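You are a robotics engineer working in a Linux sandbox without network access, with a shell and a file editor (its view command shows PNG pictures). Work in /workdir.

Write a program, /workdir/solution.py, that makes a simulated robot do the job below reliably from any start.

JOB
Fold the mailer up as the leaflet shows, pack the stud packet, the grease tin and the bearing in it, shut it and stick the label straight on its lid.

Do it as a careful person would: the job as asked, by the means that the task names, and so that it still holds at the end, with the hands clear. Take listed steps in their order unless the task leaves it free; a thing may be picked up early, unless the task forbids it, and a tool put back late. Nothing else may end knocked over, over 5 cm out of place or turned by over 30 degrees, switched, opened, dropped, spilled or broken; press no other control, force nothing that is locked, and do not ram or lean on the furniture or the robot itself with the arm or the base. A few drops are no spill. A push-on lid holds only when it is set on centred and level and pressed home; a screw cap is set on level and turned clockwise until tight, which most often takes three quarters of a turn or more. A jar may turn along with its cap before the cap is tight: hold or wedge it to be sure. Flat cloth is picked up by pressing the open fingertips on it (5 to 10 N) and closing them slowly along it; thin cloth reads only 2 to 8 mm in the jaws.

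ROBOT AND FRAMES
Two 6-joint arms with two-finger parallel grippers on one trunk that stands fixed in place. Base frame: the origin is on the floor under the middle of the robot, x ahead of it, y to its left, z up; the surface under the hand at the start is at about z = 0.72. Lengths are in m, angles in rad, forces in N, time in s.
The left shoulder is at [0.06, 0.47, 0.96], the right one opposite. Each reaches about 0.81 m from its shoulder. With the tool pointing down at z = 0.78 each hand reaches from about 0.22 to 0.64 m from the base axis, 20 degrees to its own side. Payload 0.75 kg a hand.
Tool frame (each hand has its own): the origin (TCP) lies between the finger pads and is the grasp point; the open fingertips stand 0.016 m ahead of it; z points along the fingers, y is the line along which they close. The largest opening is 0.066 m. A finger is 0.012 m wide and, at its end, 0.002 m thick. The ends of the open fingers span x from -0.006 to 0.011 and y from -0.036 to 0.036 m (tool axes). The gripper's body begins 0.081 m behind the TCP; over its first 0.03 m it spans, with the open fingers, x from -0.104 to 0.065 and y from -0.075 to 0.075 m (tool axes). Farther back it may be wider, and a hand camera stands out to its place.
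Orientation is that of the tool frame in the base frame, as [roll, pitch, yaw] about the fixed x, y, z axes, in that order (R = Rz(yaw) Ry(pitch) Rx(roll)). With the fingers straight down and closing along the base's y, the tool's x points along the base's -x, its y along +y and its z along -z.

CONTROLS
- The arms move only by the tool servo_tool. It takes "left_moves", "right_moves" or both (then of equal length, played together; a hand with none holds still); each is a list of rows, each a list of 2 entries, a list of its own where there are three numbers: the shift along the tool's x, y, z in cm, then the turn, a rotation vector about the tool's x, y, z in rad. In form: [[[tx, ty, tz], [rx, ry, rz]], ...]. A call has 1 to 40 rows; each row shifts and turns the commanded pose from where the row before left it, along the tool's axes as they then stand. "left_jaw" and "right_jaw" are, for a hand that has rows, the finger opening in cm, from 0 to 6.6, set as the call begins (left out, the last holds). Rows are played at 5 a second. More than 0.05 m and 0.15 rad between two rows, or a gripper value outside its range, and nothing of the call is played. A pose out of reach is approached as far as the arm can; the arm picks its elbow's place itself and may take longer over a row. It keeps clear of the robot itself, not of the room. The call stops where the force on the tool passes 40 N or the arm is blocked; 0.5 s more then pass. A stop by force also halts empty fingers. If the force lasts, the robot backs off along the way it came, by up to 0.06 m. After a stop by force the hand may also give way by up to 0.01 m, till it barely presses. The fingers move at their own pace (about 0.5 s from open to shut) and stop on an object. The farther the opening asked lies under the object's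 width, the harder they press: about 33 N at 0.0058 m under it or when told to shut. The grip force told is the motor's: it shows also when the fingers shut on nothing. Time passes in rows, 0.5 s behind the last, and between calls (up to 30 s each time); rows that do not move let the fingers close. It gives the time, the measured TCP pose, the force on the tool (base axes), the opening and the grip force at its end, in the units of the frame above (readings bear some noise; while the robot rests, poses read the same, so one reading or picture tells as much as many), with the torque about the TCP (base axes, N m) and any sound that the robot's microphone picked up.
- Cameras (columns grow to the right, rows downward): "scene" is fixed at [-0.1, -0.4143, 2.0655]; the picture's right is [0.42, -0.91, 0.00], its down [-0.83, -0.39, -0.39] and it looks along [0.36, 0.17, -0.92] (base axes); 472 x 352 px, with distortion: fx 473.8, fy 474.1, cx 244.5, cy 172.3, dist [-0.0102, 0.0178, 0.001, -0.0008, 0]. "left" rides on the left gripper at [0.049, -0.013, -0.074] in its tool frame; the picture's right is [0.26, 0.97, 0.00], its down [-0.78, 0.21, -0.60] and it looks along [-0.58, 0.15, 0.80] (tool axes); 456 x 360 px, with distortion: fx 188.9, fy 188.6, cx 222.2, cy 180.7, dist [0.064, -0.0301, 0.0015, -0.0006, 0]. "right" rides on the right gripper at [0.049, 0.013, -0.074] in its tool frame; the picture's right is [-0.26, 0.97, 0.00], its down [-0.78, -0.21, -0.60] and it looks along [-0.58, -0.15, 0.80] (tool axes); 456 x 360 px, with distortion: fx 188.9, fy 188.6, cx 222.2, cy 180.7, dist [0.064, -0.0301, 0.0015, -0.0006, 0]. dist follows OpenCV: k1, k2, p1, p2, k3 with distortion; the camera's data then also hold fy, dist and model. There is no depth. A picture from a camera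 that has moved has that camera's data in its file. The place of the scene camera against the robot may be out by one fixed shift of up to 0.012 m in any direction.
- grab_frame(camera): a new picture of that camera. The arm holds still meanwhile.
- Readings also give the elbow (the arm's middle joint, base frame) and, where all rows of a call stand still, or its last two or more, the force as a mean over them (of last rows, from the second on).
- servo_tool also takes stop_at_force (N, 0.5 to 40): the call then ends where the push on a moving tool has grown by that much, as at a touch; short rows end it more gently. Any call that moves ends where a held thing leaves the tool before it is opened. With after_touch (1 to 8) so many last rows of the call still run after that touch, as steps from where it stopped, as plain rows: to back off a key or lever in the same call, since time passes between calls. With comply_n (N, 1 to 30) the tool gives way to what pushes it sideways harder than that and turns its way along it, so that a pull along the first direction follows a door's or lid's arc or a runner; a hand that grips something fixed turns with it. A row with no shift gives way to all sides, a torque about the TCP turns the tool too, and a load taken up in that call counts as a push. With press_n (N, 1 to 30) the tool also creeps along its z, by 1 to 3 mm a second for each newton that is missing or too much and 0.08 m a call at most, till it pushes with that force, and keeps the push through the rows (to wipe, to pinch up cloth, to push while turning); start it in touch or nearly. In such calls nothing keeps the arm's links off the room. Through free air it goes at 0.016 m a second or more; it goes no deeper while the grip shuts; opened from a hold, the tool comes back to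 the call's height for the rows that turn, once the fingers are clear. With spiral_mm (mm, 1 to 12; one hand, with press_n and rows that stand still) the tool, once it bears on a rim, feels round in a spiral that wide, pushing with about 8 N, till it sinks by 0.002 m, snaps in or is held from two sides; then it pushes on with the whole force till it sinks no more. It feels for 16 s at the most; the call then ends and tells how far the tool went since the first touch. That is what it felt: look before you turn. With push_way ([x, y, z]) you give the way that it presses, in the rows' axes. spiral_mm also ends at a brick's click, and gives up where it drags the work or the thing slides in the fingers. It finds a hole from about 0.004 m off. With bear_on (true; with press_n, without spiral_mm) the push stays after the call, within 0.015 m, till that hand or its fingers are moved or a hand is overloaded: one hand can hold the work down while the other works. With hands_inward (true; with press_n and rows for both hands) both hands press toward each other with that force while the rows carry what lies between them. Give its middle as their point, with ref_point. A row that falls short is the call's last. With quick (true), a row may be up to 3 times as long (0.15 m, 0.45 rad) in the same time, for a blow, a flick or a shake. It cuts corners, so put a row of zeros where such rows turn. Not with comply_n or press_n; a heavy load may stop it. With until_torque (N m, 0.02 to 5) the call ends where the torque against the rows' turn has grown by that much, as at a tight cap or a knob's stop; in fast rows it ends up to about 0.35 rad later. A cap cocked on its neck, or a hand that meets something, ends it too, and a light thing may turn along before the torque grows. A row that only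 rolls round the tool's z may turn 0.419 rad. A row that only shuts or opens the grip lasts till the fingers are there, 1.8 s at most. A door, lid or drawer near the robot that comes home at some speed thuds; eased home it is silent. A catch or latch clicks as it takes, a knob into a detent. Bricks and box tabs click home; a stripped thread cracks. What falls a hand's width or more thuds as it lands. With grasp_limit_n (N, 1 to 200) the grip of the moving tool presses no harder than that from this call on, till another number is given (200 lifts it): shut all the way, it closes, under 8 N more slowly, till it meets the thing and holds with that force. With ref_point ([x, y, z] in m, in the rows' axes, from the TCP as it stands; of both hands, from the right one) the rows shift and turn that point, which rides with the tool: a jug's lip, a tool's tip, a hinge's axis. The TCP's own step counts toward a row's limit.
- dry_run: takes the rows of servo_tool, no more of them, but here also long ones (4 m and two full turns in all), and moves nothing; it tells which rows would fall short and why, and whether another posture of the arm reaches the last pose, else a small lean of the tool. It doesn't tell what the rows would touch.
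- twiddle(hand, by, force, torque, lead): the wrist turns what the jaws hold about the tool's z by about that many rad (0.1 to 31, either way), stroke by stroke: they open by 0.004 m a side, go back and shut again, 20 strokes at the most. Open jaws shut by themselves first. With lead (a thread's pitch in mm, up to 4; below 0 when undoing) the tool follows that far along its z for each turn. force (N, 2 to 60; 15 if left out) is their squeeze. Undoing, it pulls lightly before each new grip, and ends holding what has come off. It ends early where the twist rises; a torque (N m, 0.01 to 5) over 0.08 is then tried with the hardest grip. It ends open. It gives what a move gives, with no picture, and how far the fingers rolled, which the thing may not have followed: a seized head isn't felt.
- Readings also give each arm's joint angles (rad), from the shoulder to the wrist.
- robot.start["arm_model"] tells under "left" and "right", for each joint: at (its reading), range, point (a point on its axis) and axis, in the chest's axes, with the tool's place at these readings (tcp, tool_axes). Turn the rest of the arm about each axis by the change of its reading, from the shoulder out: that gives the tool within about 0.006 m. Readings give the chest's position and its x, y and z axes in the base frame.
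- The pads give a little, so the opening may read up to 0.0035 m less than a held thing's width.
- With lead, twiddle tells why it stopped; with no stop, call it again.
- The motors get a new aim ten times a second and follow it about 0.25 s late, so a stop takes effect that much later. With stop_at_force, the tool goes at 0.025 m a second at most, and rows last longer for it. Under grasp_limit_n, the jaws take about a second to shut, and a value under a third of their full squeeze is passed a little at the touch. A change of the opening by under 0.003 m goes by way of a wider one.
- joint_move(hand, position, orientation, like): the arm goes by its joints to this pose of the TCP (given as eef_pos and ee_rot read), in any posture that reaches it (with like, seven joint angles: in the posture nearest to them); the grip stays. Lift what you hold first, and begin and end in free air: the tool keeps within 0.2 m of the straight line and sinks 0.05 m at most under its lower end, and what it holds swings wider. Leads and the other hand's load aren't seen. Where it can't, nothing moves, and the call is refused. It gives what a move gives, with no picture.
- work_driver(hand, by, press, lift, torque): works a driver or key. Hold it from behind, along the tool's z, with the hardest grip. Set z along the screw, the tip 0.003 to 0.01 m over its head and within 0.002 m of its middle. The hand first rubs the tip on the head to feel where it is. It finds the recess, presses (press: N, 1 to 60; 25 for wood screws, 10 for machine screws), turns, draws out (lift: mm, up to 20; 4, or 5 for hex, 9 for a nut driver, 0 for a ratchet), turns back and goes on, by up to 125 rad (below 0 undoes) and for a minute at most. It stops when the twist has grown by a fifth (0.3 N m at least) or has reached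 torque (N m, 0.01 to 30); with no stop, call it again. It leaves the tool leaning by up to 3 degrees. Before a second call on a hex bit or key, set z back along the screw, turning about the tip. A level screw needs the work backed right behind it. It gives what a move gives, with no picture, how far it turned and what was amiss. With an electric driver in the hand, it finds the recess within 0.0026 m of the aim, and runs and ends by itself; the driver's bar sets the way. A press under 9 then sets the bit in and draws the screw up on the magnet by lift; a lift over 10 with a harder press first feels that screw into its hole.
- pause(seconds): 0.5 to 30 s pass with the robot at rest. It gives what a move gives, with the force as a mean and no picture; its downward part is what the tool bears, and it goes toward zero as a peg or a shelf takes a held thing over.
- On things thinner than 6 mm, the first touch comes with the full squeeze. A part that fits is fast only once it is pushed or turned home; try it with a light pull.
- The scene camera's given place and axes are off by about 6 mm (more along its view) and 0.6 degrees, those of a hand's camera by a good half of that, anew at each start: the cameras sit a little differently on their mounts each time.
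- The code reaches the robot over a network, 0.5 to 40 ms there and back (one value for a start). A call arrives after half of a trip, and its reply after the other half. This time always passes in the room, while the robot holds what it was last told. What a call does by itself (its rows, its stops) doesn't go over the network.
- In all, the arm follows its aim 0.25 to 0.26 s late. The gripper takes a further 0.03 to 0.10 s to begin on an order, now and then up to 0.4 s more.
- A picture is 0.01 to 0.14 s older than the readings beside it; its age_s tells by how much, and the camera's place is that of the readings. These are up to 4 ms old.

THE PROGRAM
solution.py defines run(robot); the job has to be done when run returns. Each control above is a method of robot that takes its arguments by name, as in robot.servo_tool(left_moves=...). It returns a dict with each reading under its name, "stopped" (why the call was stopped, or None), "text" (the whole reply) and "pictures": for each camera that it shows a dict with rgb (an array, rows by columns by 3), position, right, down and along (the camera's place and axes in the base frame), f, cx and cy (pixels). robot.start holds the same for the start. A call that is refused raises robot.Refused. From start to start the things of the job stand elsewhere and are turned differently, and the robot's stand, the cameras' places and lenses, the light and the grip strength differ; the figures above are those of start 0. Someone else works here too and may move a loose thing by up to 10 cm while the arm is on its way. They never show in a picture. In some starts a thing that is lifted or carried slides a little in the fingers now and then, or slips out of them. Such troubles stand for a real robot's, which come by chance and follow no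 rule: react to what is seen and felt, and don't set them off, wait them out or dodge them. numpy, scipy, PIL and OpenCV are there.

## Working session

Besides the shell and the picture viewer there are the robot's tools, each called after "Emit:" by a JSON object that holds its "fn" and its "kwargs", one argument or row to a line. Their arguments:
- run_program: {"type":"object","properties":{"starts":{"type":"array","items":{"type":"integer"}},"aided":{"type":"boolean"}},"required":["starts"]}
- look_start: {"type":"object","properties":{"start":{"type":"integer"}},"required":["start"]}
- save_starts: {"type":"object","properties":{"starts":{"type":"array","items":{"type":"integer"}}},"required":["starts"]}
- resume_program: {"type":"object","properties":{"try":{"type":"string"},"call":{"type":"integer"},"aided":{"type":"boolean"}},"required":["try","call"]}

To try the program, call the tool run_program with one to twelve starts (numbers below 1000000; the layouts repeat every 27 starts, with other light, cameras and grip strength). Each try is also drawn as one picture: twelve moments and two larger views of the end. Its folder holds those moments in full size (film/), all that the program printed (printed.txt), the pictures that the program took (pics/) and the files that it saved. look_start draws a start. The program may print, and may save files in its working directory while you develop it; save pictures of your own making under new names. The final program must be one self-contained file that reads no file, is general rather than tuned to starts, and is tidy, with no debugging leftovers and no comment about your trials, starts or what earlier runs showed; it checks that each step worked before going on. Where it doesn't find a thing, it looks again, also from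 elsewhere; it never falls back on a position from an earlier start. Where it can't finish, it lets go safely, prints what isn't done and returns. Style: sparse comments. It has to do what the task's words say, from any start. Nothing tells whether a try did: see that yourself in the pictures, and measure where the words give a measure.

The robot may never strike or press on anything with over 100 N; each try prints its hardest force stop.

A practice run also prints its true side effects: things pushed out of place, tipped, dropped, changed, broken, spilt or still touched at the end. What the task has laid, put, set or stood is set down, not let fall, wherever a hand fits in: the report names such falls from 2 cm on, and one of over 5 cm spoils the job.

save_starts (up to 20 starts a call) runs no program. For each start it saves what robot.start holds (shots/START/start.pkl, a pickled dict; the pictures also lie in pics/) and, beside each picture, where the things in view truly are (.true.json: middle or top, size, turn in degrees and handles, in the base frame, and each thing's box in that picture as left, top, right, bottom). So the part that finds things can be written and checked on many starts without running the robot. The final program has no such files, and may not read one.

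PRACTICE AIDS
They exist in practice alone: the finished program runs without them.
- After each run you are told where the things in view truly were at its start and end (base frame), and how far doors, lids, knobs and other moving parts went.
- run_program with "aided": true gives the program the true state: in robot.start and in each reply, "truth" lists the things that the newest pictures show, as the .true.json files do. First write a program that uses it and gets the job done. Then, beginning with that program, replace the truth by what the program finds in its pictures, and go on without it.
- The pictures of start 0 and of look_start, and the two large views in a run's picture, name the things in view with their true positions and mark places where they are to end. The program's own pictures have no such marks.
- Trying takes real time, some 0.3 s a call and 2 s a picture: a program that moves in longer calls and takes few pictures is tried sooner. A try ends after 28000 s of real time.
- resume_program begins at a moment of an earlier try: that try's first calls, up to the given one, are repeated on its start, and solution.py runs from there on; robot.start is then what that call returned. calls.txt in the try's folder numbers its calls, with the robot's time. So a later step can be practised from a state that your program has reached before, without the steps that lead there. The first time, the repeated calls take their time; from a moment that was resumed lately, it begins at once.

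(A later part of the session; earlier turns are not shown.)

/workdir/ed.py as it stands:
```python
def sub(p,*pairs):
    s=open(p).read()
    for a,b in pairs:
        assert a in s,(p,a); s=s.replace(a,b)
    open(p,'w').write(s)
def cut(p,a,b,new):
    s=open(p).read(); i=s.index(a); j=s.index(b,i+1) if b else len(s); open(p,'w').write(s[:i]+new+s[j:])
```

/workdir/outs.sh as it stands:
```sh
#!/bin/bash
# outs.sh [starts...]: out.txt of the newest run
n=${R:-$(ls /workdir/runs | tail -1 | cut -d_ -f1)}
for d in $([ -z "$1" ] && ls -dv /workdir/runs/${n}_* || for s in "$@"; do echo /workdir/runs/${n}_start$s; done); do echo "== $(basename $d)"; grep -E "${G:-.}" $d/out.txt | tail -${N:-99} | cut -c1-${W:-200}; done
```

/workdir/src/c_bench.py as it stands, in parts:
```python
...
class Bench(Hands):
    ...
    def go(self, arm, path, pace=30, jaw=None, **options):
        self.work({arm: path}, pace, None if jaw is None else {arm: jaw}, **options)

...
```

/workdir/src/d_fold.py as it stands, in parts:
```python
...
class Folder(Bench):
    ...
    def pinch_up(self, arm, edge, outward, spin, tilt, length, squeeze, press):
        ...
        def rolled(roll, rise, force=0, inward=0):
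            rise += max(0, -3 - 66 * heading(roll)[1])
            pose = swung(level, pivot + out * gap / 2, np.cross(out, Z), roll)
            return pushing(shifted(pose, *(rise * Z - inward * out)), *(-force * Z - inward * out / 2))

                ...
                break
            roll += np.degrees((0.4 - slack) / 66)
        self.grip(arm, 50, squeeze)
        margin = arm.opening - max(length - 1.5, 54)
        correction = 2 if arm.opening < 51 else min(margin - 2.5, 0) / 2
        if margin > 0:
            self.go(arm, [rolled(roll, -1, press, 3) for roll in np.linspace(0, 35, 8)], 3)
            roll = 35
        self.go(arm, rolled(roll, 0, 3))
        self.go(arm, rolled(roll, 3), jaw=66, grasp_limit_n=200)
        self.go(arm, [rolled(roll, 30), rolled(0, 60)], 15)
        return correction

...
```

Emit:
{"fn": "run_program", "kwargs": {
  "starts": [1,20,14,18,0,4,5,9],
  "aided": true
}}

```text
start 1: the program ran to its end; ended at 1239 s after 700 calls; force stops 0; side effects: none; picture: runs/076_start1/film.png
truly, at the start (base frame, m): mailer middle [0.423, -0.119, 0.721], turned 144.0 degrees; stud packet middle [0.329, 0.122, 0.728], turned 27.0 degrees; mailer inside top [0.421, -0.122, 0.723], turned 144.0 degrees; grease tin middle [0.534, 0.143, 0.728], turned 141.0 degrees; bearing middle [0.527, 0.051, 0.728], turned 105.0 degrees; label middle [0.251, -0.434, 0.795], turned -124.0 degrees; mailer left back ear middle [0.463, -0.247, 0.721], turned to 0.0 degrees (shut 90.0, open 0.0); mailer left lid wing middle [0.409, -0.309, 0.721], turned to 0.0 degrees (shut 90.0, open 0.0); mailer left wall top middle [0.547, -0.208, 0.721], turned to -0.0 degrees (shut 90.0, open 0.0); mailer left outer wall middle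 [0.52, -0.188, 0.721], turned to -0.0 degrees (shut 90.0, open 0.0); mailer left inner wall middle [0.574, -0.227, 0.721], turned to -0.0 degrees (shut 90.0, open 0.0); mailer back wall middle [0.375, -0.185, 0.721], turned to -0.0 degrees (shut 90.0, open 0.0); mailer lid middle [0.328, -0.251, 0.721], turned to -0.0 degrees (shut 90.0, open 0.0); leaflet middle [0.553, -0.529, 0.863], turned -87.0 degrees; mailer tuck flap middle [0.284, -0.313, 0.721], turned to -0.0 degrees (shut 90.0, open 0.0); mailer left front ear middle [0.558, -0.116, 0.721], turned to -0.0 degrees (shut 90.0, open 0.0)
truly, at the end (base frame, m): mailer middle [0.393, 0.06, 0.721], turned -91.0 degrees; label middle [0.251, -0.434, 0.795], turned -124.0 degrees; mailer lid middle [0.393, 0.06, 0.78], turned to 91.4 degrees (shut 90.0, open 0.0); mailer left wall top middle [0.394, 0.145, 0.782], turned to 91.6 degrees (shut 90.0, open 0.0); mailer left lid wing middle [0.395, 0.135, 0.758], turned to 95.1 degrees (shut 90.0, open 0.0); mailer right wall top middle [0.392, -0.025, 0.782], turned to 91.2 degrees (shut 90.0, open 0.0); mailer back wall middle [0.444, 0.06, 0.752], turned to 91.3 degrees (shut 90.0, open 0.0); mailer tuck flap middle [0.344, 0.061, 0.751], turned to 88.1 degrees (shut 90.0, open 0.0); mailer front wall middle [0.34, 0.061, 0.752], turned to 87.0 degrees (shut 90.0, open 0.0); mailer left inner wall middle [0.394, 0.142, 0.753], turned to 87.7 degrees (shut 90.0, open 0.0); mailer left outer wall middle [0.394, 0.149, 0.752], turned to 89.5 degrees (shut 90.0, open 0.0); mailer right inner wall middle [0.392, -0.021, 0.753], turned to 88.1 degrees (shut 90.0, open 0.0); mailer right outer wall middle [0.392, -0.028, 0.752], turned to 89.5 degrees (shut 90.0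, open 0.0); label feeder middle [0.289, -0.459, 0.757], turned -124.0 degrees; leaflet middle [0.553, -0.529, 0.863], turned -87.0 degrees
truly, parts that move: mailer left back ear turns from 90 (shut) to 0 (open) degrees: 0 at the start, -3.9 to 159.8 on the way, 89.5 at the end; mailer left lid wing turns from 90 (shut) to 0 (open) degrees: 0 at the start, -16 to 172 on the way, 95.1 at the end; mailer left wall top turns from 90 (shut) to 0 (open) degrees: -0 at the start, -0.9 to 94.9 on the way, 91.6 at the end; mailer left outer wall turns from 90 (shut) to 0 (open) degrees: -0 at the start, -0.1 to 90.5 on the way, 89.5 at the end; mailer left inner wall turns from 90 (shut) to 0 (open) degrees: -0 at the start, -0 to 107.1 on the way, 87.7 at the end; mailer back wall turns from 90 (shut) to 0 (open) degrees: -0 at the start, -0.1 to 91.3 on the way, 91.3 at the end; mailer lid turns from 90 (shut) to 0 (open) degrees: -0 at the start, -2.9 to 91.4 on the way, 91.4 at the end; mailer tuck flap turns from 90 (shut) to 0 (open) degrees: -0 at the start, -0.1 to 121.8 on the way, 88.1 at the end

start 20: the program ran to its end; ended at 1213 s after 689 calls; force stops 0; side effects: none; picture: runs/076_start20/film.png
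truly, at the start (base frame, m): mailer middle [0.312, -0.093, 0.721], turned -106.0 degrees; stud packet middle [0.539, 0.233, 0.728], turned 145.0 degrees; mailer inside top [0.315, -0.094, 0.723], turned -106.0 degrees; grease tin middle [0.222, 0.139, 0.728], turned 31.0 degrees; bearing middle [0.398, 0.243, 0.728], turned -99.0 degrees; label middle [0.38, -0.383, 0.795], turned -105.0 degrees; mailer left inner wall middle [0.363, 0.085, 0.721], turned to -0.0 degrees (shut 90.0, open 0.0); mailer left wall top middle [0.354, 0.054, 0.721], turned to -0.0 degrees (shut 90.0, open 0.0); mailer left outer wall middle [0.344, 0.021, 0.721], turned to -0.0 degrees (shut 90.0, open 0.0); mailer left front ear middle [0.264, 0.032, 0.721], turned to -0.0 degrees (shut 90.0, open 0.0); mailer right outer wall middle [0.279, -0.208, 0.721], turned to -0.0 degrees (shut 90.0, open 0.0); mailer right back ear middle [0.36, -0.219, 0.721], turned to 0.0 degrees (shut 90.0, open 0.0); mailer back wall middle [0.391, -0.116, 0.721], turned to -0.0 degrees (shut 90.0, open 0.0); mailer right wall top middle [0.27, -0.24, 0.721], turned to -0.0 degrees (shut 90.0, open 0.0); mailer left back ear middle [0.419, -0.012, 0.721], turned to 0.0 degrees (shut 90.0, open 0.0); mailer right front ear middle [0.205, -0.175, 0.721], turned to -0.0 degrees (shut 90.0, open 0.0)
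truly, at the end (base frame, m): label middle [0.387, 0.031, 0.782], turned -92.0 degrees; mailer right wall top middle [0.385, -0.032, 0.782], turned to 92.3 degrees (shut 90.0, open 0.0); mailer left wall top middle [0.389, 0.139, 0.782], turned to 92.7 degrees (shut 90.0, open 0.0); mailer right outer wall middle [0.385, -0.035, 0.752], turned to 89.6 degrees (shut 90.0, open 0.0); mailer left outer wall middle [0.389, 0.142, 0.752], turned to 89.6 degrees (shut 90.0, open 0.0); mailer right lid wing middle [0.387, -0.022, 0.758], turned to 94.4 degrees (shut 90.0, open 0.0); mailer right inner wall middle [0.385, -0.028, 0.753], turned to 87.1 degrees (shut 90.0, open 0.0); mailer left lid wing middle [0.39, 0.129, 0.758], turned to 94.8 degrees (shut 90.0, open 0.0); mailer left inner wall middle [0.389, 0.135, 0.753], turned to 86.6 degrees (shut 90.0, open 0.0); mailer lid middle [0.387, 0.054, 0.78], turned to 91.4 degrees (shut 90.0, open 0.0); staking punch middle [0.443, 0.436, 0.757], turned -90.0 degrees; mailer tuck flap middle [0.338, 0.055, 0.751], turned to 88.1 degrees (shut 90.0, open 0.0); mailer back wall middle [0.438, 0.053, 0.752], turned to 91.3 degrees (shut 90.0, open 0.0); mailer front wall middle [0.334, 0.055, 0.752], turned to 87.3 degrees (shut 90.0, open 0.0); label feeder middle [0.424, -0.395, 0.757], turned -106.0 degrees; spacer bush middle [0.358, 0.5, 0.731], turned -90.0 degrees
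truly, parts that move: mailer left inner wall turns from 90 (shut) to 0 (open) degrees: -0 at the start, -0 to 109.5 on the way, 86.6 at the end; mailer left wall top turns from 90 (shut) to 0 (open) degrees: -0 at the start, -0.2 to 96.9 on the way, 92.7 at the end; mailer left outer wall turns from 90 (shut) to 0 (open) degrees: -0 at the start, -0.8 to 90.6 on the way, 89.6 at the end; mailer left front ear turns from 90 (shut) to 0 (open) degrees: -0 at the start, -14.5 to 172 on the way, 89.5 at the end; mailer right outer wall turns from 90 (shut) to 0 (open) degrees: -0 at the start, -3.4 to 90.5 on the way, 89.6 at the end; mailer right back ear turns from 90 (shut) to 0 (open) degrees: 0 at the start, -4.5 to 162.2 on the way, 89.5 at the end; mailer back wall turns from 90 (shut) to 0 (open) degrees: -0 at the start, -0.1 to 91.3 on the way, 91.3 at the end; mailer right wall top turns from 90 (shut) to 0 (open) degrees: -0 at the start, -0.5 to 97.7 on the way, 92.3 at the end

start 14: the program ran to its end; ended at 1171 s after 658 calls; force stops 0; side effects: none; picture: runs/076_start14/film.png
truly, at the start (base frame, m): mailer middle [0.318, -0.216, 0.721], turned -79.0 degrees; stud packet middle [0.334, 0.094, 0.728], turned 142.0 degrees; mailer inside top [0.322, -0.216, 0.723], turned -79.0 degrees; grease tin middle [0.509, 0.23, 0.728], turned -134.0 degrees; bearing middle [0.427, 0.039, 0.728], turned 144.0 degrees; label middle [0.236, -0.539, 0.795], turned -98.0 degrees; leaflet middle [0.535, -0.544, 0.863], turned -89.0 degrees; mailer right inner wall middle [0.354, -0.399, 0.721], turned to -0.0 degrees (shut 90.0, open 0.0); mailer right wall top middle [0.348, -0.366, 0.721], turned to -0.0 degrees (shut 90.0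, open 0.0); mailer left inner wall middle [0.282, -0.034, 0.721], turned to -0.0 degrees (shut 90.0, open 0.0); mailer right outer wall middle [0.341, -0.333, 0.721], turned to -0.0 degrees (shut 90.0, open 0.0); mailer left wall top middle [0.288, -0.067, 0.721], turned to -0.0 degrees (shut 90.0, open 0.0); mailer right back ear middle [0.418, -0.306, 0.721], turned to 0.0 degrees (shut 90.0, open 0.0); label feeder middle [0.281, -0.546, 0.757], turned -98.0 degrees; mailer left outer wall middle [0.295, -0.1, 0.721], turned to -0.0 degrees (shut 90.0, open 0.0); mailer right front ear middle [0.26, -0.338, 0.721], turned to -0.0 degrees (shut 90.0, open 0.0)
truly, at the end (base frame, m): label middle [0.384, 0.032, 0.782], turned -91.0 degrees; mailer right wall top middle [0.381, -0.033, 0.782], turned to 94.2 degrees (shut 90.0, open 0.0); mailer left wall top middle [0.383, 0.138, 0.783], turned to 90.3 degrees (shut 90.0, open 0.0); mailer right outer wall middle [0.381, -0.036, 0.752], turned to 89.6 degrees (shut 90.0, open 0.0); mailer left outer wall middle [0.383, 0.141, 0.752], turned to 89.5 degrees (shut 90.0, open 0.0); mailer right lid wing middle [0.383, -0.023, 0.758], turned to 94.2 degrees (shut 90.0, open 0.0); mailer right inner wall middle [0.381, -0.029, 0.752], turned to 85.1 degrees (shut 90.0, open 0.0); mailer left inner wall middle [0.383, 0.134, 0.753], turned to 89.0 degrees (shut 90.0, open 0.0); mailer left lid wing middle [0.384, 0.128, 0.758], turned to 94.3 degrees (shut 90.0, open 0.0); mailer lid middle [0.382, 0.053, 0.78], turned to 91.7 degrees (shut 90.0, open 0.0); mailer back wall middle [0.433, 0.052, 0.752], turned to 90.9 degrees (shut 90.0, open 0.0); mailer tuck flap middle [0.333, 0.053, 0.751], turned to 87.7 degrees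 (shut 90.0, open 0.0); mailer front wall middle [0.328, 0.053, 0.752], turned to 86.0 degrees (shut 90.0, open 0.0); spacer bush middle [0.358, 0.45, 0.731], turned -90.0 degrees; punch plate middle [0.258, 0.46, 0.746], turned -90.0 degrees; spacer bush middle [0.358, 0.52, 0.731], turned -90.0 degrees
truly, parts that move: mailer right inner wall turns from 90 (shut) to 0 (open) degrees: -0 at the start, -0 to 109.8 on the way, 85.1 at the end; mailer right wall top turns from 90 (shut) to 0 (open) degrees: -0 at the start, -0.6 to 96.8 on the way, 94.2 at the end; mailer left inner wall turns from 90 (shut) to 0 (open) degrees: -0 at the start, -0 to 110.8 on the way, 89 at the end; mailer right outer wall turns from 90 (shut) to 0 (open) degrees: -0 at the start, -3.5 to 90.6 on the way, 89.6 at the end; mailer left wall top turns from 90 (shut) to 0 (open) degrees: -0 at the start, -0.9 to 93.2 on the way, 90.3 at the end; mailer right back ear turns from 90 (shut) to 0 (open) degrees: 0 at the start, -4.3 to 162.8 on the way, 89.5 at the end; mailer left outer wall turns from 90 (shut) to 0 (open) degrees: -0 at the start, -0.1 to 90.5 on the way, 89.5 at the end; mailer right front ear turns from 90 (shut) to 0 (open) degrees: -0 at the start, -9.9 to 172 on the way, 89.6 at the end

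start 18: the program ran to its end; ended at 1186 s after 680 calls; force stops 0; side effects: none; picture: runs/076_start18/film.png
truly, at the start (base frame, m): mailer middle [0.274, -0.11, 0.721], turned -110.0 degrees; stud packet middle [0.51, 0.053, 0.728], turned 8.0 degrees; mailer inside top [0.278, -0.112, 0.723], turned -110.0 degrees; grease tin middle [0.42, 0.308, 0.728], turned -88.0 degrees; bearing middle [0.242, 0.115, 0.728], turned 168.0 degrees; label middle [0.233, -0.448, 0.795], turned -99.0 degrees; mailer left inner wall middle [0.339, 0.064, 0.721], turned to -0.0 degrees (shut 90.0, open 0.0); mailer left wall top middle [0.328, 0.033, 0.721], turned to -0.0 degrees (shut 90.0, open 0.0); mailer right back ear middle [0.312, -0.239, 0.721], turned to 0.0 degrees (shut 90.0, open 0.0); mailer right lid wing middle [0.392, -0.26, 0.721], turned to 0.0 degrees (shut 90.0, open 0.0); mailer left outer wall middle [0.316, 0.001, 0.721], turned to -0.0 degrees (shut 90.0, open 0.0); mailer back wall middle [0.351, -0.139, 0.721], turned to -0.0 degrees (shut 90.0, open 0.0); mailer lid middle [0.427, -0.167, 0.721], turned to -0.0 degrees (shut 90.0, open 0.0); mailer left front ear middle [0.237, 0.019, 0.721], turned to -0.0 degrees (shut 90.0, open 0.0); mailer right outer wall middle [0.233, -0.222, 0.721], turned to -0.0 degrees (shut 90.0, open 0.0); mailer right wall top middle [0.221, -0.253, 0.721], turned to -0.0 degrees (shut 90.0, open 0.0)
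truly, at the end (base frame, m): label middle [0.396, 0.031, 0.782], turned -92.0 degrees; mailer left wall top middle [0.397, 0.136, 0.782], turned to 90.5 degrees (shut 90.0, open 0.0); mailer right wall top middle [0.393, -0.034, 0.783], turned to 86.3 degrees (shut 90.0, open 0.0); mailer right outer wall middle [0.393, -0.038, 0.752], turned to 89.5 degrees (shut 90.0, open 0.0); mailer left outer wall middle [0.397, 0.139, 0.752], turned to 89.5 degrees (shut 90.0, open 0.0); mailer right inner wall middle [0.393, -0.031, 0.753], turned to 93.0 degrees (shut 90.0, open 0.0); mailer right lid wing middle [0.395, -0.025, 0.758], turned to 94.0 degrees (shut 90.0, open 0.0); mailer left lid wing middle [0.399, 0.126, 0.758], turned to 94.5 degrees (shut 90.0, open 0.0); mailer left inner wall middle [0.397, 0.132, 0.753], turned to 88.9 degrees (shut 90.0, open 0.0); mailer lid middle [0.396, 0.051, 0.78], turned to 92.1 degrees (shut 90.0, open 0.0); staking punch middle [0.443, 0.436, 0.757], turned -90.0 degrees; mailer tuck flap middle [0.346, 0.052, 0.751], turned to 87.3 degrees (shut 90.0, open 0.0); mailer back wall middle [0.446, 0.05, 0.752], turned to 90.6 degrees (shut 90.0, open 0.0); mailer front wall middle [0.341, 0.052, 0.752], turned to 85.4 degrees (shut 90.0, open 0.0); spacer bush middle [0.358, 0.5, 0.731], turned -90.0 degrees; punch plate middle [0.258, 0.51, 0.746], turned -90.0 degrees
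truly, parts that move: mailer left inner wall turns from 90 (shut) to 0 (open) degrees: -0 at the start, -0 to 112.5 on the way, 88.9 at the end; mailer left wall top turns from 90 (shut) to 0 (open) degrees: -0 at the start, -0.5 to 93.8 on the way, 90.5 at the end; mailer right back ear turns from 90 (shut) to 0 (open) degrees: 0 at the start, -4.3 to 153.5 on the way, 89.4 at the end; mailer right lid wing turns from 90 (shut) to 0 (open) degrees: 0 at the start, -7.1 to 172 on the way, 94 at the end; mailer left outer wall turns from 90 (shut) to 0 (open) degrees: -0 at the start, -0.1 to 90.7 on the way, 89.5 at the end; mailer back wall turns from 90 (shut) to 0 (open) degrees: -0 at the start, -0 to 91.3 on the way, 90.6 at the end; mailer lid turns from 90 (shut) to 0 (open) degrees: -0 at the start, -3.4 to 92.1 on the way, 92.1 at the end; mailer left front ear turns from 90 (shut) to 0 (open) degrees: -0 at the start, -11.1 to 172 on the way, 89.4 at the end

start 0: the program ran to its end; ended at 1294 s after 729 calls; force stops 0; side effects: none; picture: runs/076_start0/film.png
truly, at the start (base frame, m): mailer middle [0.301, -0.114, 0.721], turned -81.0 degrees; stud packet middle [0.33, 0.173, 0.728], turned -118.0 degrees; mailer inside top [0.305, -0.114, 0.723], turned -81.0 degrees; grease tin middle [0.597, 0.024, 0.728], turned -102.0 degrees; bearing middle [0.418, 0.061, 0.728], turned 3.0 degrees; label middle [0.34, -0.428, 0.795], turned -114.0 degrees; mailer left inner wall middle [0.27, 0.069, 0.721], turned to -0.0 degrees (shut 90.0, open 0.0); mailer left wall top middle [0.276, 0.036, 0.721], turned to -0.0 degrees (shut 90.0, open 0.0); mailer right inner wall middle [0.332, -0.298, 0.721], turned to -0.0 degrees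 (shut 90.0, open 0.0); mailer left outer wall middle [0.281, 0.003, 0.721], turned to -0.0 degrees (shut 90.0, open 0.0); label feeder middle [0.381, -0.447, 0.757], turned -114.0 degrees; mailer right wall top middle [0.326, -0.265, 0.721], turned to -0.0 degrees (shut 90.0, open 0.0); mailer right outer wall middle [0.321, -0.232, 0.721], turned to -0.0 degrees (shut 90.0, open 0.0); mailer left back ear middle [0.363, 0.005, 0.721], turned to 0.0 degrees (shut 90.0, open 0.0); mailer right back ear middle [0.398, -0.207, 0.721], turned to 0.0 degrees (shut 90.0, open 0.0); mailer left front ear middle [0.204, -0.022, 0.721], turned to -0.0 degrees (shut 90.0, open 0.0)
truly, at the end (base frame, m): label middle [0.392, 0.027, 0.782], turned -92.0 degrees; mailer left wall top middle [0.39, 0.133, 0.782], turned to 92.6 degrees (shut 90.0, open 0.0); mailer right wall top middle [0.388, -0.037, 0.782], turned to 91.6 degrees (shut 90.0, open 0.0); mailer left outer wall middle [0.39, 0.137, 0.752], turned to 89.6 degrees (shut 90.0, open 0.0); mailer right outer wall middle [0.388, -0.041, 0.752], turned to 89.5 degrees (shut 90.0, open 0.0); mailer left lid wing middle [0.392, 0.123, 0.758], turned to 94.5 degrees (shut 90.0, open 0.0); mailer left inner wall middle [0.39, 0.129, 0.753], turned to 86.7 degrees (shut 90.0, open 0.0); mailer right lid wing middle [0.39, -0.028, 0.758], turned to 91.5 degrees (shut 90.0, open 0.0); mailer left front ear middle [0.359, 0.134, 0.753], turned to 89.4 degrees (shut 90.0, open 0.0); mailer right inner wall middle [0.388, -0.033, 0.753], turned to 87.7 degrees (shut 90.0, open 0.0); mailer right front ear middle [0.357, -0.037, 0.753], turned to 89.7 degrees (shut 90.0, open 0.0); mailer lid middle [0.39, 0.048, 0.78], turned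 to 91.6 degrees (shut 90.0, open 0.0); mailer back wall middle [0.44, 0.047, 0.752], turned to 91.0 degrees (shut 90.0, open 0.0); mailer tuck flap middle [0.34, 0.049, 0.751], turned to 87.8 degrees (shut 90.0, open 0.0); mailer front wall middle [0.335, 0.049, 0.752], turned to 84.6 degrees (shut 90.0, open 0.0); spacer bush middle [0.358, 0.5, 0.731], turned -90.0 degrees
truly, parts that move: mailer left inner wall turns from 90 (shut) to 0 (open) degrees: -0 at the start, -0 to 105.3 on the way, 86.7 at the end; mailer left wall top turns from 90 (shut) to 0 (open) degrees: -0 at the start, -0.1 to 98.5 on the way, 92.6 at the end; mailer right inner wall turns from 90 (shut) to 0 (open) degrees: -0 at the start, -0 to 105.2 on the way, 87.7 at the end; mailer left outer wall turns from 90 (shut) to 0 (open) degrees: -0 at the start, -0.3 to 90.6 on the way, 89.6 at the end; mailer right wall top turns from 90 (shut) to 0 (open) degrees: -0 at the start, -0.7 to 98.1 on the way, 91.6 at the end; mailer right outer wall turns from 90 (shut) to 0 (open) degrees: -0 at the start, -3.8 to 90.5 on the way, 89.5 at the end; mailer left back ear turns from 90 (shut) to 0 (open) degrees: 0 at the start, -4.8 to 162.5 on the way, 89.5 at the end; mailer right back ear turns from 90 (shut) to 0 (open) degrees: 0 at the start, -4.8 to 160.3 on the way, 89.5 at the end

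start 4: the program ran to its end; ended at 285 s after 233 calls; force stops 0; side effects: none; picture: runs/076_start4/film.png
truly, at the start (base frame, m): mailer middle [0.336, -0.071, 0.721], turned -78.0 degrees; stud packet middle [0.468, 0.229, 0.728], turned 14.0 degrees; mailer inside top [0.34, -0.07, 0.723], turned -78.0 degrees; grease tin middle [0.414, 0.144, 0.728], turned -103.0 degrees; bearing middle [0.295, 0.293, 0.728], turned 21.0 degrees; label middle [0.331, -0.43, 0.795], turned -107.0 degrees; mailer left inner wall middle [0.298, 0.11, 0.721], turned to -0.0 degrees (shut 90.0, open 0.0); mailer left wall top middle [0.305, 0.078, 0.721], turned to -0.0 degrees (shut 90.0, open 0.0); mailer left back ear middle [0.393, 0.051, 0.721], turned to 0.0 degrees (shut 90.0, open 0.0); mailer left outer wall middle [0.312, 0.045, 0.721], turned to -0.0 degrees (shut 90.0, open 0.0); mailer left lid wing middle [0.475, 0.06, 0.721], turned to 0.0 degrees (shut 90.0, open 0.0); mailer front wall middle [0.257, -0.088, 0.721], turned to 0.0 degrees (shut 90.0, open 0.0); mailer right outer wall middle [0.361, -0.188, 0.721], turned to -0.0 degrees (shut 90.0, open 0.0); mailer right front ear middle [0.28, -0.193, 0.721], turned to -0.0 degrees (shut 90.0, open 0.0); mailer back wall middle [0.417, -0.054, 0.721], turned to -0.0 degrees (shut 90.0, open 0.0); mailer right wall top middle [0.368, -0.221, 0.721], turned to -0.0 degrees (shut 90.0, open 0.0)
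truly, at the end (base frame, m): mailer middle [0.336, -0.071, 0.721], turned -78.0 degrees; stud packet middle [0.588, 0.381, 0.728], turned -140.0 degrees; mailer inside top [0.34, -0.07, 0.723], turned -78.0 degrees; grease tin middle [0.586, 0.248, 0.728], turned -114.0 degrees; bearing middle [0.472, 0.27, 0.728], turned 22.0 degrees; label middle [0.331, -0.43, 0.795], turned -107.0 degrees; staking punch middle [0.443, 0.436, 0.757], turned -90.0 degrees; mailer left lid wing middle [0.475, 0.06, 0.721], turned to 0.0 degrees (shut 90.0, open 0.0); label feeder middle [0.375, -0.443, 0.757], turned -107.0 degrees; mailer left back ear middle [0.393, 0.051, 0.721], turned to 0.0 degrees (shut 90.0, open 0.0); mailer left inner wall middle [0.298, 0.11, 0.721], turned to -0.0 degrees (shut 90.0, open 0.0); mailer left wall top middle [0.305, 0.078, 0.721], turned to -0.0 degrees (shut 90.0, open 0.0); mailer left outer wall middle [0.312, 0.045, 0.721], turned to -0.0 degrees (shut 90.0, open 0.0); mailer right inner wall middle [0.375, -0.253, 0.721], turned to -0.0 degrees (shut 90.0, open 0.0); mailer tuck flap middle [0.57, -0.021, 0.721], turned to -0.0 degrees (shut 90.0, open 0.0); mailer lid middle [0.495, -0.037, 0.721], turned to -0.0 degrees (shut 90.0, open 0.0)
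truly, parts that move: mailer left inner wall turns from 90 (shut) to 0 (open) degrees: -0 at the start, -0 to -0 on the way, -0 at the end; mailer left wall top turns from 90 (shut) to 0 (open) degrees: -0 at the start, -0 to -0 on the way, -0 at the end; mailer left back ear turns from 90 (shut) to 0 (open) degrees: 0 at the start, 0 to 0 on the way, 0 at the end; mailer left outer wall turns from 90 (shut) to 0 (open) degrees: -0 at the start, -0 to -0 on the way, -0 at the end; mailer left lid wing turns from 90 (shut) to 0 (open) degrees: 0 at the start, 0 to 0 on the way, 0 at the end; mailer front wall turns from 90 (shut) to 0 (open) degrees: 0 at the start, 0 to 0 on the way, 0 at the end; mailer right outer wall turns from 90 (shut) to 0 (open) degrees: -0 at the start, -0 to -0 on the way, -0 at the end; mailer right front ear turns from 90 (shut) to 0 (open) degrees: -0 at the start, -0 to -0 on the way, -0 at the end

start 5: the program ran to its end; ended at 1467 s after 1108 calls; force stops 0; side effects: none; picture: runs/076_start5/film.png
truly, at the start (base frame, m): mailer middle [0.392, -0.089, 0.721], turned -123.0 degrees; stud packet middle [0.583, -0.002, 0.728], turned 4.0 degrees; mailer inside top [0.395, -0.092, 0.723], turned -123.0 degrees; grease tin middle [0.401, 0.13, 0.728], turned -134.0 degrees; bearing middle [0.351, 0.267, 0.728], turned -124.0 degrees; label middle [0.344, -0.453, 0.795], turned -81.0 degrees; mailer right lid wing middle [0.476, -0.261, 0.721], turned to 0.0 degrees (shut 90.0, open 0.0); mailer right back ear middle [0.402, -0.223, 0.721], turned to 0.0 degrees (shut 90.0, open 0.0); mailer left front ear middle [0.382, 0.045, 0.721], turned to -0.0 degrees (shut 90.0, open 0.0); label feeder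 middle [0.389, -0.447, 0.757], turned -81.0 degrees; mailer right wall top middle [0.31, -0.218, 0.721], turned to -0.0 degrees (shut 90.0, open 0.0); mailer right outer wall middle [0.328, -0.19, 0.721], turned to -0.0 degrees (shut 90.0, open 0.0); mailer right inner wall middle [0.292, -0.246, 0.721], turned to -0.0 degrees (shut 90.0, open 0.0); mailer lid middle [0.529, -0.177, 0.721], turned to -0.0 degrees (shut 90.0, open 0.0); mailer back wall middle [0.461, -0.134, 0.721], turned to -0.0 degrees (shut 90.0, open 0.0); mailer front wall middle [0.323, -0.045, 0.721], turned to 0.0 degrees (shut 90.0, open 0.0)
truly, at the end (base frame, m): mailer middle [0.392, -0.089, 0.721], turned -123.0 degrees; stud packet middle [0.583, -0.001, 0.728], turned 1.0 degrees; mailer inside top [0.395, -0.092, 0.723], turned -123.0 degrees; grease tin middle [0.579, 0.391, 0.728], turned 82.0 degrees; bearing middle [0.577, 0.325, 0.728], turned -124.0 degrees; label middle [0.344, -0.453, 0.795], turned -81.0 degrees; staking punch middle [0.443, 0.436, 0.757], turned -90.0 degrees; staking punch middle [0.443, 0.482, 0.757], turned -90.0 degrees; mailer left inner wall middle [0.492, 0.067, 0.721], turned to -0.0 degrees (shut 90.0, open 0.0); mailer left front ear middle [0.382, 0.045, 0.721], turned to -0.0 degrees (shut 90.0, open 0.0); mailer left wall top middle [0.474, 0.04, 0.721], turned to -0.0 degrees (shut 90.0, open 0.0); staking punch middle [0.443, 0.528, 0.757], turned -90.0 degrees; spacer bush middle [0.358, 0.5, 0.731], turned -90.0 degrees; mailer left outer wall middle [0.456, 0.011, 0.721], turned to -0.0 degrees (shut 90.0, open 0.0); label feeder middle [0.389, -0.447, 0.757], turned -81.0 degrees; staking punch middle [0.443, 0.574, 0.757], turned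 -90.0 degrees
truly, parts that move: mailer right lid wing turns from 90 (shut) to 0 (open) degrees: 0 at the start, 0 to 0 on the way, 0 at the end; mailer right back ear turns from 90 (shut) to 0 (open) degrees: 0 at the start, 0 to 0 on the way, 0 at the end; mailer left front ear turns from 90 (shut) to 0 (open) degrees: -0 at the start, -0 to -0 on the way, -0 at the end; mailer right wall top turns from 90 (shut) to 0 (open) degrees: -0 at the start, -0 to -0 on the way, -0 at the end; mailer right outer wall turns from 90 (shut) to 0 (open) degrees: -0 at the start, -0 to -0 on the way, -0 at the end; mailer right inner wall turns from 90 (shut) to 0 (open) degrees: -0 at the start, -0 to -0 on the way, -0 at the end; mailer lid turns from 90 (shut) to 0 (open) degrees: -0 at the start, -0 to -0 on the way, -0 at the end; mailer back wall turns from 90 (shut) to 0 (open) degrees: -0 at the start, -0 to -0 on the way, -0 at the end

start 9: the program ran to its end; ended at 124 s after 99 calls; force stops 0; side effects: none; picture: runs/076_start9/film.png
truly, at the start (base frame, m): mailer middle [0.283, -0.18, 0.721], turned -84.0 degrees; stud packet middle [0.425, 0.023, 0.728], turned -99.0 degrees; mailer inside top [0.287, -0.18, 0.723], turned -84.0 degrees; grease tin middle [0.339, 0.132, 0.728], turned 145.0 degrees; bearing middle [0.504, 0.061, 0.728], turned 37.0 degrees; label middle [0.357, -0.501, 0.795], turned -96.0 degrees; label feeder middle [0.402, -0.505, 0.757], turned -96.0 degrees; mailer right back ear middle [0.374, -0.279, 0.721], turned to 0.0 degrees (shut 90.0, open 0.0); mailer right lid wing middle [0.455, -0.263, 0.721], turned to 0.0 degrees (shut 90.0, open 0.0); mailer right inner wall middle [0.302, -0.365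, 0.721], turned to -0.0 degrees (shut 90.0, open 0.0); mailer right wall top middle [0.298, -0.332, 0.721], turned to -0.0 degrees (shut 90.0, open 0.0); mailer right outer wall middle [0.295, -0.298, 0.721], turned to -0.0 degrees (shut 90.0, open 0.0); leaflet middle [0.569, -0.597, 0.863], turned -88.0 degrees; mailer lid middle [0.445, -0.164, 0.721], turned to -0.0 degrees (shut 90.0, open 0.0); mailer back wall middle [0.365, -0.172, 0.721], turned to -0.0 degrees (shut 90.0, open 0.0); mailer left inner wall middle [0.265, 0.005, 0.721], turned to -0.0 degrees (shut 90.0, open 0.0)
truly, at the end (base frame, m): mailer middle [0.283, -0.18, 0.721], turned -84.0 degrees; stud packet middle [0.425, 0.023, 0.728], turned -99.0 degrees; mailer inside top [0.287, -0.18, 0.723], turned -84.0 degrees; grease tin middle [0.339, 0.132, 0.728], turned 145.0 degrees; bearing middle [0.504, 0.061, 0.728], turned 37.0 degrees; label middle [0.357, -0.501, 0.795], turned -96.0 degrees; mailer right back ear middle [0.374, -0.279, 0.721], turned to 0.0 degrees (shut 90.0, open 0.0); mailer right lid wing middle [0.455, -0.263, 0.721], turned to 0.0 degrees (shut 90.0, open 0.0); mailer back wall middle [0.365, -0.172, 0.721], turned to -0.0 degrees (shut 90.0, open 0.0); mailer lid middle [0.445, -0.164, 0.721], turned to -0.0 degrees (shut 90.0, open 0.0); mailer right outer wall middle [0.295, -0.298, 0.721], turned to -0.0 degrees (shut 90.0, open 0.0); mailer right wall top middle [0.298, -0.332, 0.721], turned to -0.0 degrees (shut 90.0, open 0.0); mailer right inner wall middle [0.302, -0.365, 0.721], turned to -0.0 degrees (shut 90.0, open 0.0); mailer left lid wing middle [0.435, -0.065, 0.721], turned to 0.0 degrees (shut 90.0, open 0.0); mailer tuck flap middle [0.521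, -0.157, 0.721], turned to -0.0 degrees (shut 90.0, open 0.0); mailer left back ear middle [0.353, -0.065, 0.721], turned to 0.0 degrees (shut 90.0, open 0.0)
truly, parts that move: mailer right back ear turns from 90 (shut) to 0 (open) degrees: 0 at the start, 0 to 0 on the way, 0 at the end; mailer right lid wing turns from 90 (shut) to 0 (open) degrees: 0 at the start, 0 to 0 on the way, 0 at the end; mailer right inner wall turns from 90 (shut) to 0 (open) degrees: -0 at the start, -0 to -0 on the way, -0 at the end; mailer right wall top turns from 90 (shut) to 0 (open) degrees: -0 at the start, -0 to -0 on the way, -0 at the end; mailer right outer wall turns from 90 (shut) to 0 (open) degrees: -0 at the start, -0 to -0 on the way, -0 at the end; mailer lid turns from 90 (shut) to 0 (open) degrees: -0 at the start, -0 to -0 on the way, -0 at the end; mailer back wall turns from 90 (shut) to 0 (open) degrees: -0 at the start, -0 to -0 on the way, -0 at the end; mailer left inner wall turns from 90 (shut) to 0 (open) degrees: -0 at the start, -0 to -0 on the way, -0 at the end
  return _methods._mean(a, axis=axis, dtype=dtype,
  ret = ret.dtype.type(ret / rcount)
```

```bash
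cd /workdir && G='RECOVER|EXC|DONE|!#|label#' W=190 N=8 ./outs.sh
```

```text
== 076_start0
  !#102 stopped in row 6 (left hand): the held thing left the tool; the commanded pose is now the measured one
RECOVER#103 Failed('stopped in row 6 (left hand): the held thing left the tool; the commanded pose is now the measured one') ['clear_table:163', 'park:95', 'park:148', 'bear:113']
  !#374 stopped in row 1 (left hand): the held thing left the tool; the commanded pose is now the measured one
RECOVER#374 Failed('stopped in row 1 (left hand): the held thing left the tool; the commanded pose is now the measured one') ['in_place:102', 'step:149', 'pinch_up:141']
label#692 [ 2.6 -0.7 -0.8] la(22 -2 79 -1)t24 [0.787, 0.811]
label#704 [ 0.7  4.1 -2.4] la(21 3 62 -1)t3 [0.78, 0.784]
label#725 [ 1.   4.2 -2.4] la(21 3 62 -1)t3 [0.78, 0.784]
DONE
== 076_start1
label#670 None la(496 -133 75 -33) [0.795, 0.796]
  !#674 m can: row 15 (row 15: the arm would meet the robot's body; short by 0.006 m and 0.0 rad)
RECOVER#674 Failed('a hand fell short of its aim') ['lay_label:63', 'peel:43']
label#685 None la(496 -133 75 -33) [0.795, 0.796]
  !#689 m can: row 16 (row 16: the arm would meet the robot's body; short by 0.009 m and 0.0 rad)
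RECOVER#689 Failed('a hand fell short of its aim') ['lay_label:63', 'peel:43']
label#700 None la(496 -133 75 -33) [0.795, 0.796]
EXC Failed("the label isn't on the lid") [('run', 5), ('label', 93), ('achieve', 173)]
== 076_start4
EXC Failed('there is no room to fold the mailer') [('run', 5), ('prepare', 9), ('clear_table', 167)]
== 076_start5
RECOVER#473 Failed("the stud packet isn't where it was seen") ['clear_table:163', 'park:95', 'park:137', 'pick:107']
RECOVER#575 Failed("the stud packet isn't where it was seen") ['clear_table:163', 'park:95', 'park:137', 'pick:107']
RECOVER#683 Failed("the stud packet isn't where it was seen") ['clear_table:163', 'park:95', 'park:137', 'pick:107']
RECOVER#779 Failed("the stud packet isn't where it was seen") ['clear_table:163', 'park:95', 'park:137', 'pick:107']
RECOVER#881 Failed("the stud packet isn't where it was seen") ['clear_table:163', 'park:95', 'park:137', 'pick:107']
RECOVER#989 Failed("the stud packet isn't where it was seen") ['clear_table:163', 'park:95', 'park:137', 'pick:107']
RECOVER#1091 Failed("the stud packet isn't where it was seen") ['clear_table:163', 'park:95', 'park:137', 'pick:107']
EXC Failed('there is no room to fold the mailer') [('run', 5), ('prepare', 9), ('clear_table', 167)]
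== 076_start9
EXC Failed("the flat mailer wasn't seen well enough") [('run', 5), ('prepare', 6), ('begin', 99), ('calibrate', 52), ('calibrate', 93)]
== 076_start14
  !#151 stopped in row 1 (left hand): the held thing left the tool; the commanded pose is now the measured one
RECOVER#151 Failed('stopped in row 1 (left hand): the held thing left the tool; the commanded pose is now the measured one') ['in_place:102', 'step:149', 'pinch_up:141']
label#621 [ 0.1  0.1 -1.6] la(19 -1 81 -2)t23 [0.789, 0.812]
label#633 [-0.1  4.1 -1.5] la(20 2 62 0)t3 [0.78, 0.785]
label#654 [ 0.4  4.  -1.6] la(21 2 62 0)t3 [0.78, 0.784]
DONE
== 076_start18
  !#276 stopped in row 1 (right hand): the held thing left the tool; the commanded pose is now the measured one
RECOVER#276 Failed('stopped in row 1 (right hand): the held thing left the tool; the commanded pose is now the measured one') ['in_place:102', 'step:149', 'pinch_up:141']
label#643 [ 11.1   3.9 -16.5] la(29 3 81 -19)t23 [0.79, 0.813]
label#655 [-0.8  3.4 -1.3] la(20 1 62 -1)t3 [0.78, 0.784]
label#676 [-1.2  3.1 -1.2] la(20 1 62 -1)t3 [0.78, 0.784]
DONE
== 076_start20
  !#153 stopped in row 1 (left hand): the held thing left the tool; the commanded pose is now the measured one
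RECOVER#153 Failed('stopped in row 1 (left hand): the held thing left the tool; the commanded pose is now the measured one') ['in_place:102', 'step:149', 'pinch_up:141']
  !#504 stopped in row 13 (left hand): the held thing left the tool; the commanded pose is now the measured one
RECOVER#505 Failed('stopped in row 13 (left hand): the held thing left the tool; the commanded pose is now the measured one') ['in_place:102', 'put_in:191', 'bear:113']
label#652 [-0.9 -0.7 -0.4] la(19 -2 77 -1)t24 [0.785, 0.809]
label#664 [ 1.   2.1 -1.8] la(22 1 62 -1)t3 [0.78, 0.785]
label#685 [ 1.4  2.1 -1.8] la(23 0 62 -1)t3 [0.78, 0.784]
DONE
```

```bash
cd /workdir; python3 - <<'E'
from ed import *
p='src/d_fold.py'
sub(p,("""        self.go(arm, rolled(roll, 0, 3))
        self.go(arm, rolled(roll, 3), jaw=66, grasp_limit_n=200)
""","""        self.go(arm, rolled(roll, 0, 3), jaw=arm.opening + 4, grasp_limit_n=200)
        self.go(arm, rolled(roll, 3), jaw=66)
"""))
E
grep adjust runs/076_start9/log.txt; ls runs/076_start9/pics | head -8; cat mont.py | head -20; python3 mont.py /tmp/m.png 4 0.6 $(ls runs/076_start9/pics/*.png | sed -n '4,11p')
```

```text
  adjust 0 rms nan prior 0.0 M(40 55 114)
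  adjust 0 rms nan prior 0.0 M(40 55 114)
  adjust 0 rms nan prior 0.0 M(40 55 114)
000_left.json
000_left.png
000_right.json
000_right.png
000_scene.json
000_scene.png
007_left.json
007_left.png
import sys,glob,cv2,numpy as np,os
# usage: mont.py out cols scale files...
def mont(out,files,cols=3,scale=1.0):
    ims=[]
    for f in files:
        im=cv2.imread(f) if isinstance(f,str) else f
        if isinstance(f,str):
            if 'left' in os.path.basename(f) or 'right' in os.path.basename(f): im=im[::-1,::-1].copy()
        im=cv2.resize(im,None,fx=scale,fy=scale,interpolation=cv2.INTER_CUBIC if scale>=1 else cv2.INTER_AREA)
        if isinstance(f,str): cv2.putText(im,os.path.basename(f)[:-4],(3,14),0,0.5,(0,255,255),1)
        ims.append(im)
    H=max(i.shape[0] for i in ims);W=max(i.shape[1] for i in ims)
    rows=(len(ims)+cols-1)//cols
    o=np.zeros((rows*H,cols*W,3),np.uint8)
    for k,i in enumerate(ims): o[k//cols*H:k//cols*H+i.shape[0],k%cols*W:k%cols*W+i.shape[1]]=i
    cv2.imwrite(out,o)
if __name__=='__main__':
    mont(sys.argv[1],sys.argv[4:],int(sys.argv[2]),float(sys.argv[3]))
```

View /tmp/m.png

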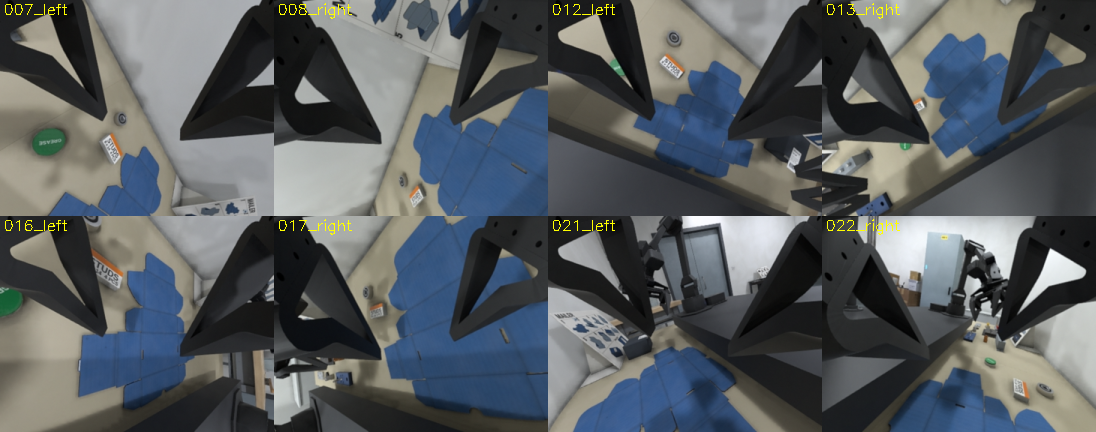

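```bash
cd /workdir && cat off.py lay.py | head -70; ls runs | grep -E "^0(6|7)" | tr '\n' ' '; cat runs/076_start9/pics/007_left.json | head -c 600; ls shots | tr '\n' ' '
```

```text
"""offline helpers: load pictures of runs as Shots"""
import sys,json,pickle,glob,os,re; sys.path.insert(0,'/workdir/src')
from b_sight import *
np.set_printoptions(suppress=True,precision=1,linewidth=200)
def f(v,d=0): return '('+' '.join(f'{x:z.{d}f}' for x in v)+')'
def start(st): return pickle.load(open(f'/workdir/shots/{st}/start.pkl','rb'))
_A={}
def arms(st):
    if st not in _A:
        s=start(st); _A[st]={h:Arm(h,s) for h in ('left','right')}; cal=pickle.load(open('/workdir/calx.pkl','rb'))
        for h,a in _A[st].items(): a.errors=cal.get((st,h),a.errors); a.q0=a.q
    return _A[st]
def load(fn,st=None):
    fn=fn[:-4] if fn.endswith('.png') else fn
    if st is None: st=int(re.search(r'(?:start|shots/)(\d+)',fn).group(1))
    d=json.load(open(fn+'.json')); d['rgb']=cv2.imread(fn+'.png')[:,:,::-1].copy(); a=arms(st).get(fn.split('_')[-1])
    if a:
        rng=np.random.default_rng(0); goal=camera_frame(d)@inverse(a.mount); sol=[]
        for k in range(12):
            q,m=a.solve(goal,a.q0+(k>0)*rng.normal(0,1,6)*(.5,.3,.3,1.2,.3,2),0*SPREAD)
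            if m<.1: sol.append(q)
        a.q=min(sol,key=lambda q:10*(q[4]<0)+abs(q[3])+abs(q[0]))
    return Shot(d,a)
def canvas(s,k=2): return cv2.resize(np.clip(s.rgb[:,:,::-1]*(125,150,160),0,255).astype(np.uint8),None,fx=k,fy=k,interpolation=cv2.INTER_CUBIC)
def dots(im,px,c=(0,0,255),k=2,r=1):
    for p in np.reshape(px,(-1,2)):
        if np.abs(p).max()<5e3: cv2.circle(im,tuple(np.round(((p+.5)*k-.5)*8).astype(int)),r*8,c,-1,cv2.LINE_AA,3)
def sheet(ims,cols,fn='/workdir/v/a.png'):
    h=max(i.shape[0] for i in ims); w=max(i.shape[1] for i in ims); o=np.zeros((h*-(-len(ims)//cols),w*cols,3),np.uint8)
    for n,i in enumerate(ims): o[n//cols*h:n//cols*h+i.shape[0],n%cols*w:n%cols*w+i.shape[1]]=i if i.ndim==3 else i[...,None]
    cv2.imwrite(fn,o)
import json,glob,numpy as np
def truth(s):
    T={}
    for f in glob.glob(f'/workdir/shots/{s}/pics/*.true.json'):
        d=json.load(open(f)); d=d if isinstance(d,list) else d['things']
        for t in d:
            if t['name']=='leaflet' and t['centre'][1]>0: continue
            T[t['name']]=t
    return T
def xy(t): return np.array([t['centre'][0]*1000,t['centre'][1]*1000,t['yaw']])
if __name__=='__main__':
    for s in range(27):
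        T=truth(s); print(s,*[n[:2]+('(%d %d %d)'%tuple(xy(T[n])) if n in T else '?') for n in ('mailer','label','leaflet','stud packet')],*[n[:2]+('(%d %d)'%tuple(xy(T[n])[:2]) if n in T else '?') for n in ('grease tin','bearing')], 'fe(%d %d %d)'%tuple(xy(T['label feeder'])) if 'label' not in T and 'label feeder' in T else '')
060_start1 060_start14 060_start20 060_start24 060_start26 060_start5 060_start7 060_start8 061_start0 061_start5 062_start0 062_start1 062_start14 062_start20 062_start24 062_start25 062_start3 062_start7 063_start1 063_start14 063_start18 063_start20 063_start21 063_start24 063_start25 063_start3 063_start7 063_start8 064_start3 065_start7 066_start7 067_start7 068_start7 069_start7 070_start7 071_start7 072_start1 072_start14 072_start18 072_start20 072_start21 072_start24 072_start3 072_start8 073_start1 073_start14 073_start18 073_start20 073_start24 073_start3 074_start3 075_start3 076_start0 076_start1 076_start14 076_start18 076_start20 076_start4 076_start5 076_start9 {"position": [0.2729, 0.1727, 0.9825], "right": [-0.4264, 0.4522, -0.7834], "down": [0.509, 0.8359, 0.2054], "along": [0.7477, -0.3112, -0.5866], "f": 188.9, "cx": 222.2, "cy": 180.7, "fy": 188.6, "dist": [0.064, -0.0301, 0.0015, -0.0006, 0], "model": "radial", "age_s": 0.095}0 1 10 11 12 13 14 15 16 17 18 19 2 20 21 22 23 24 25 26 3 4 5 6 7 8 9 
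```

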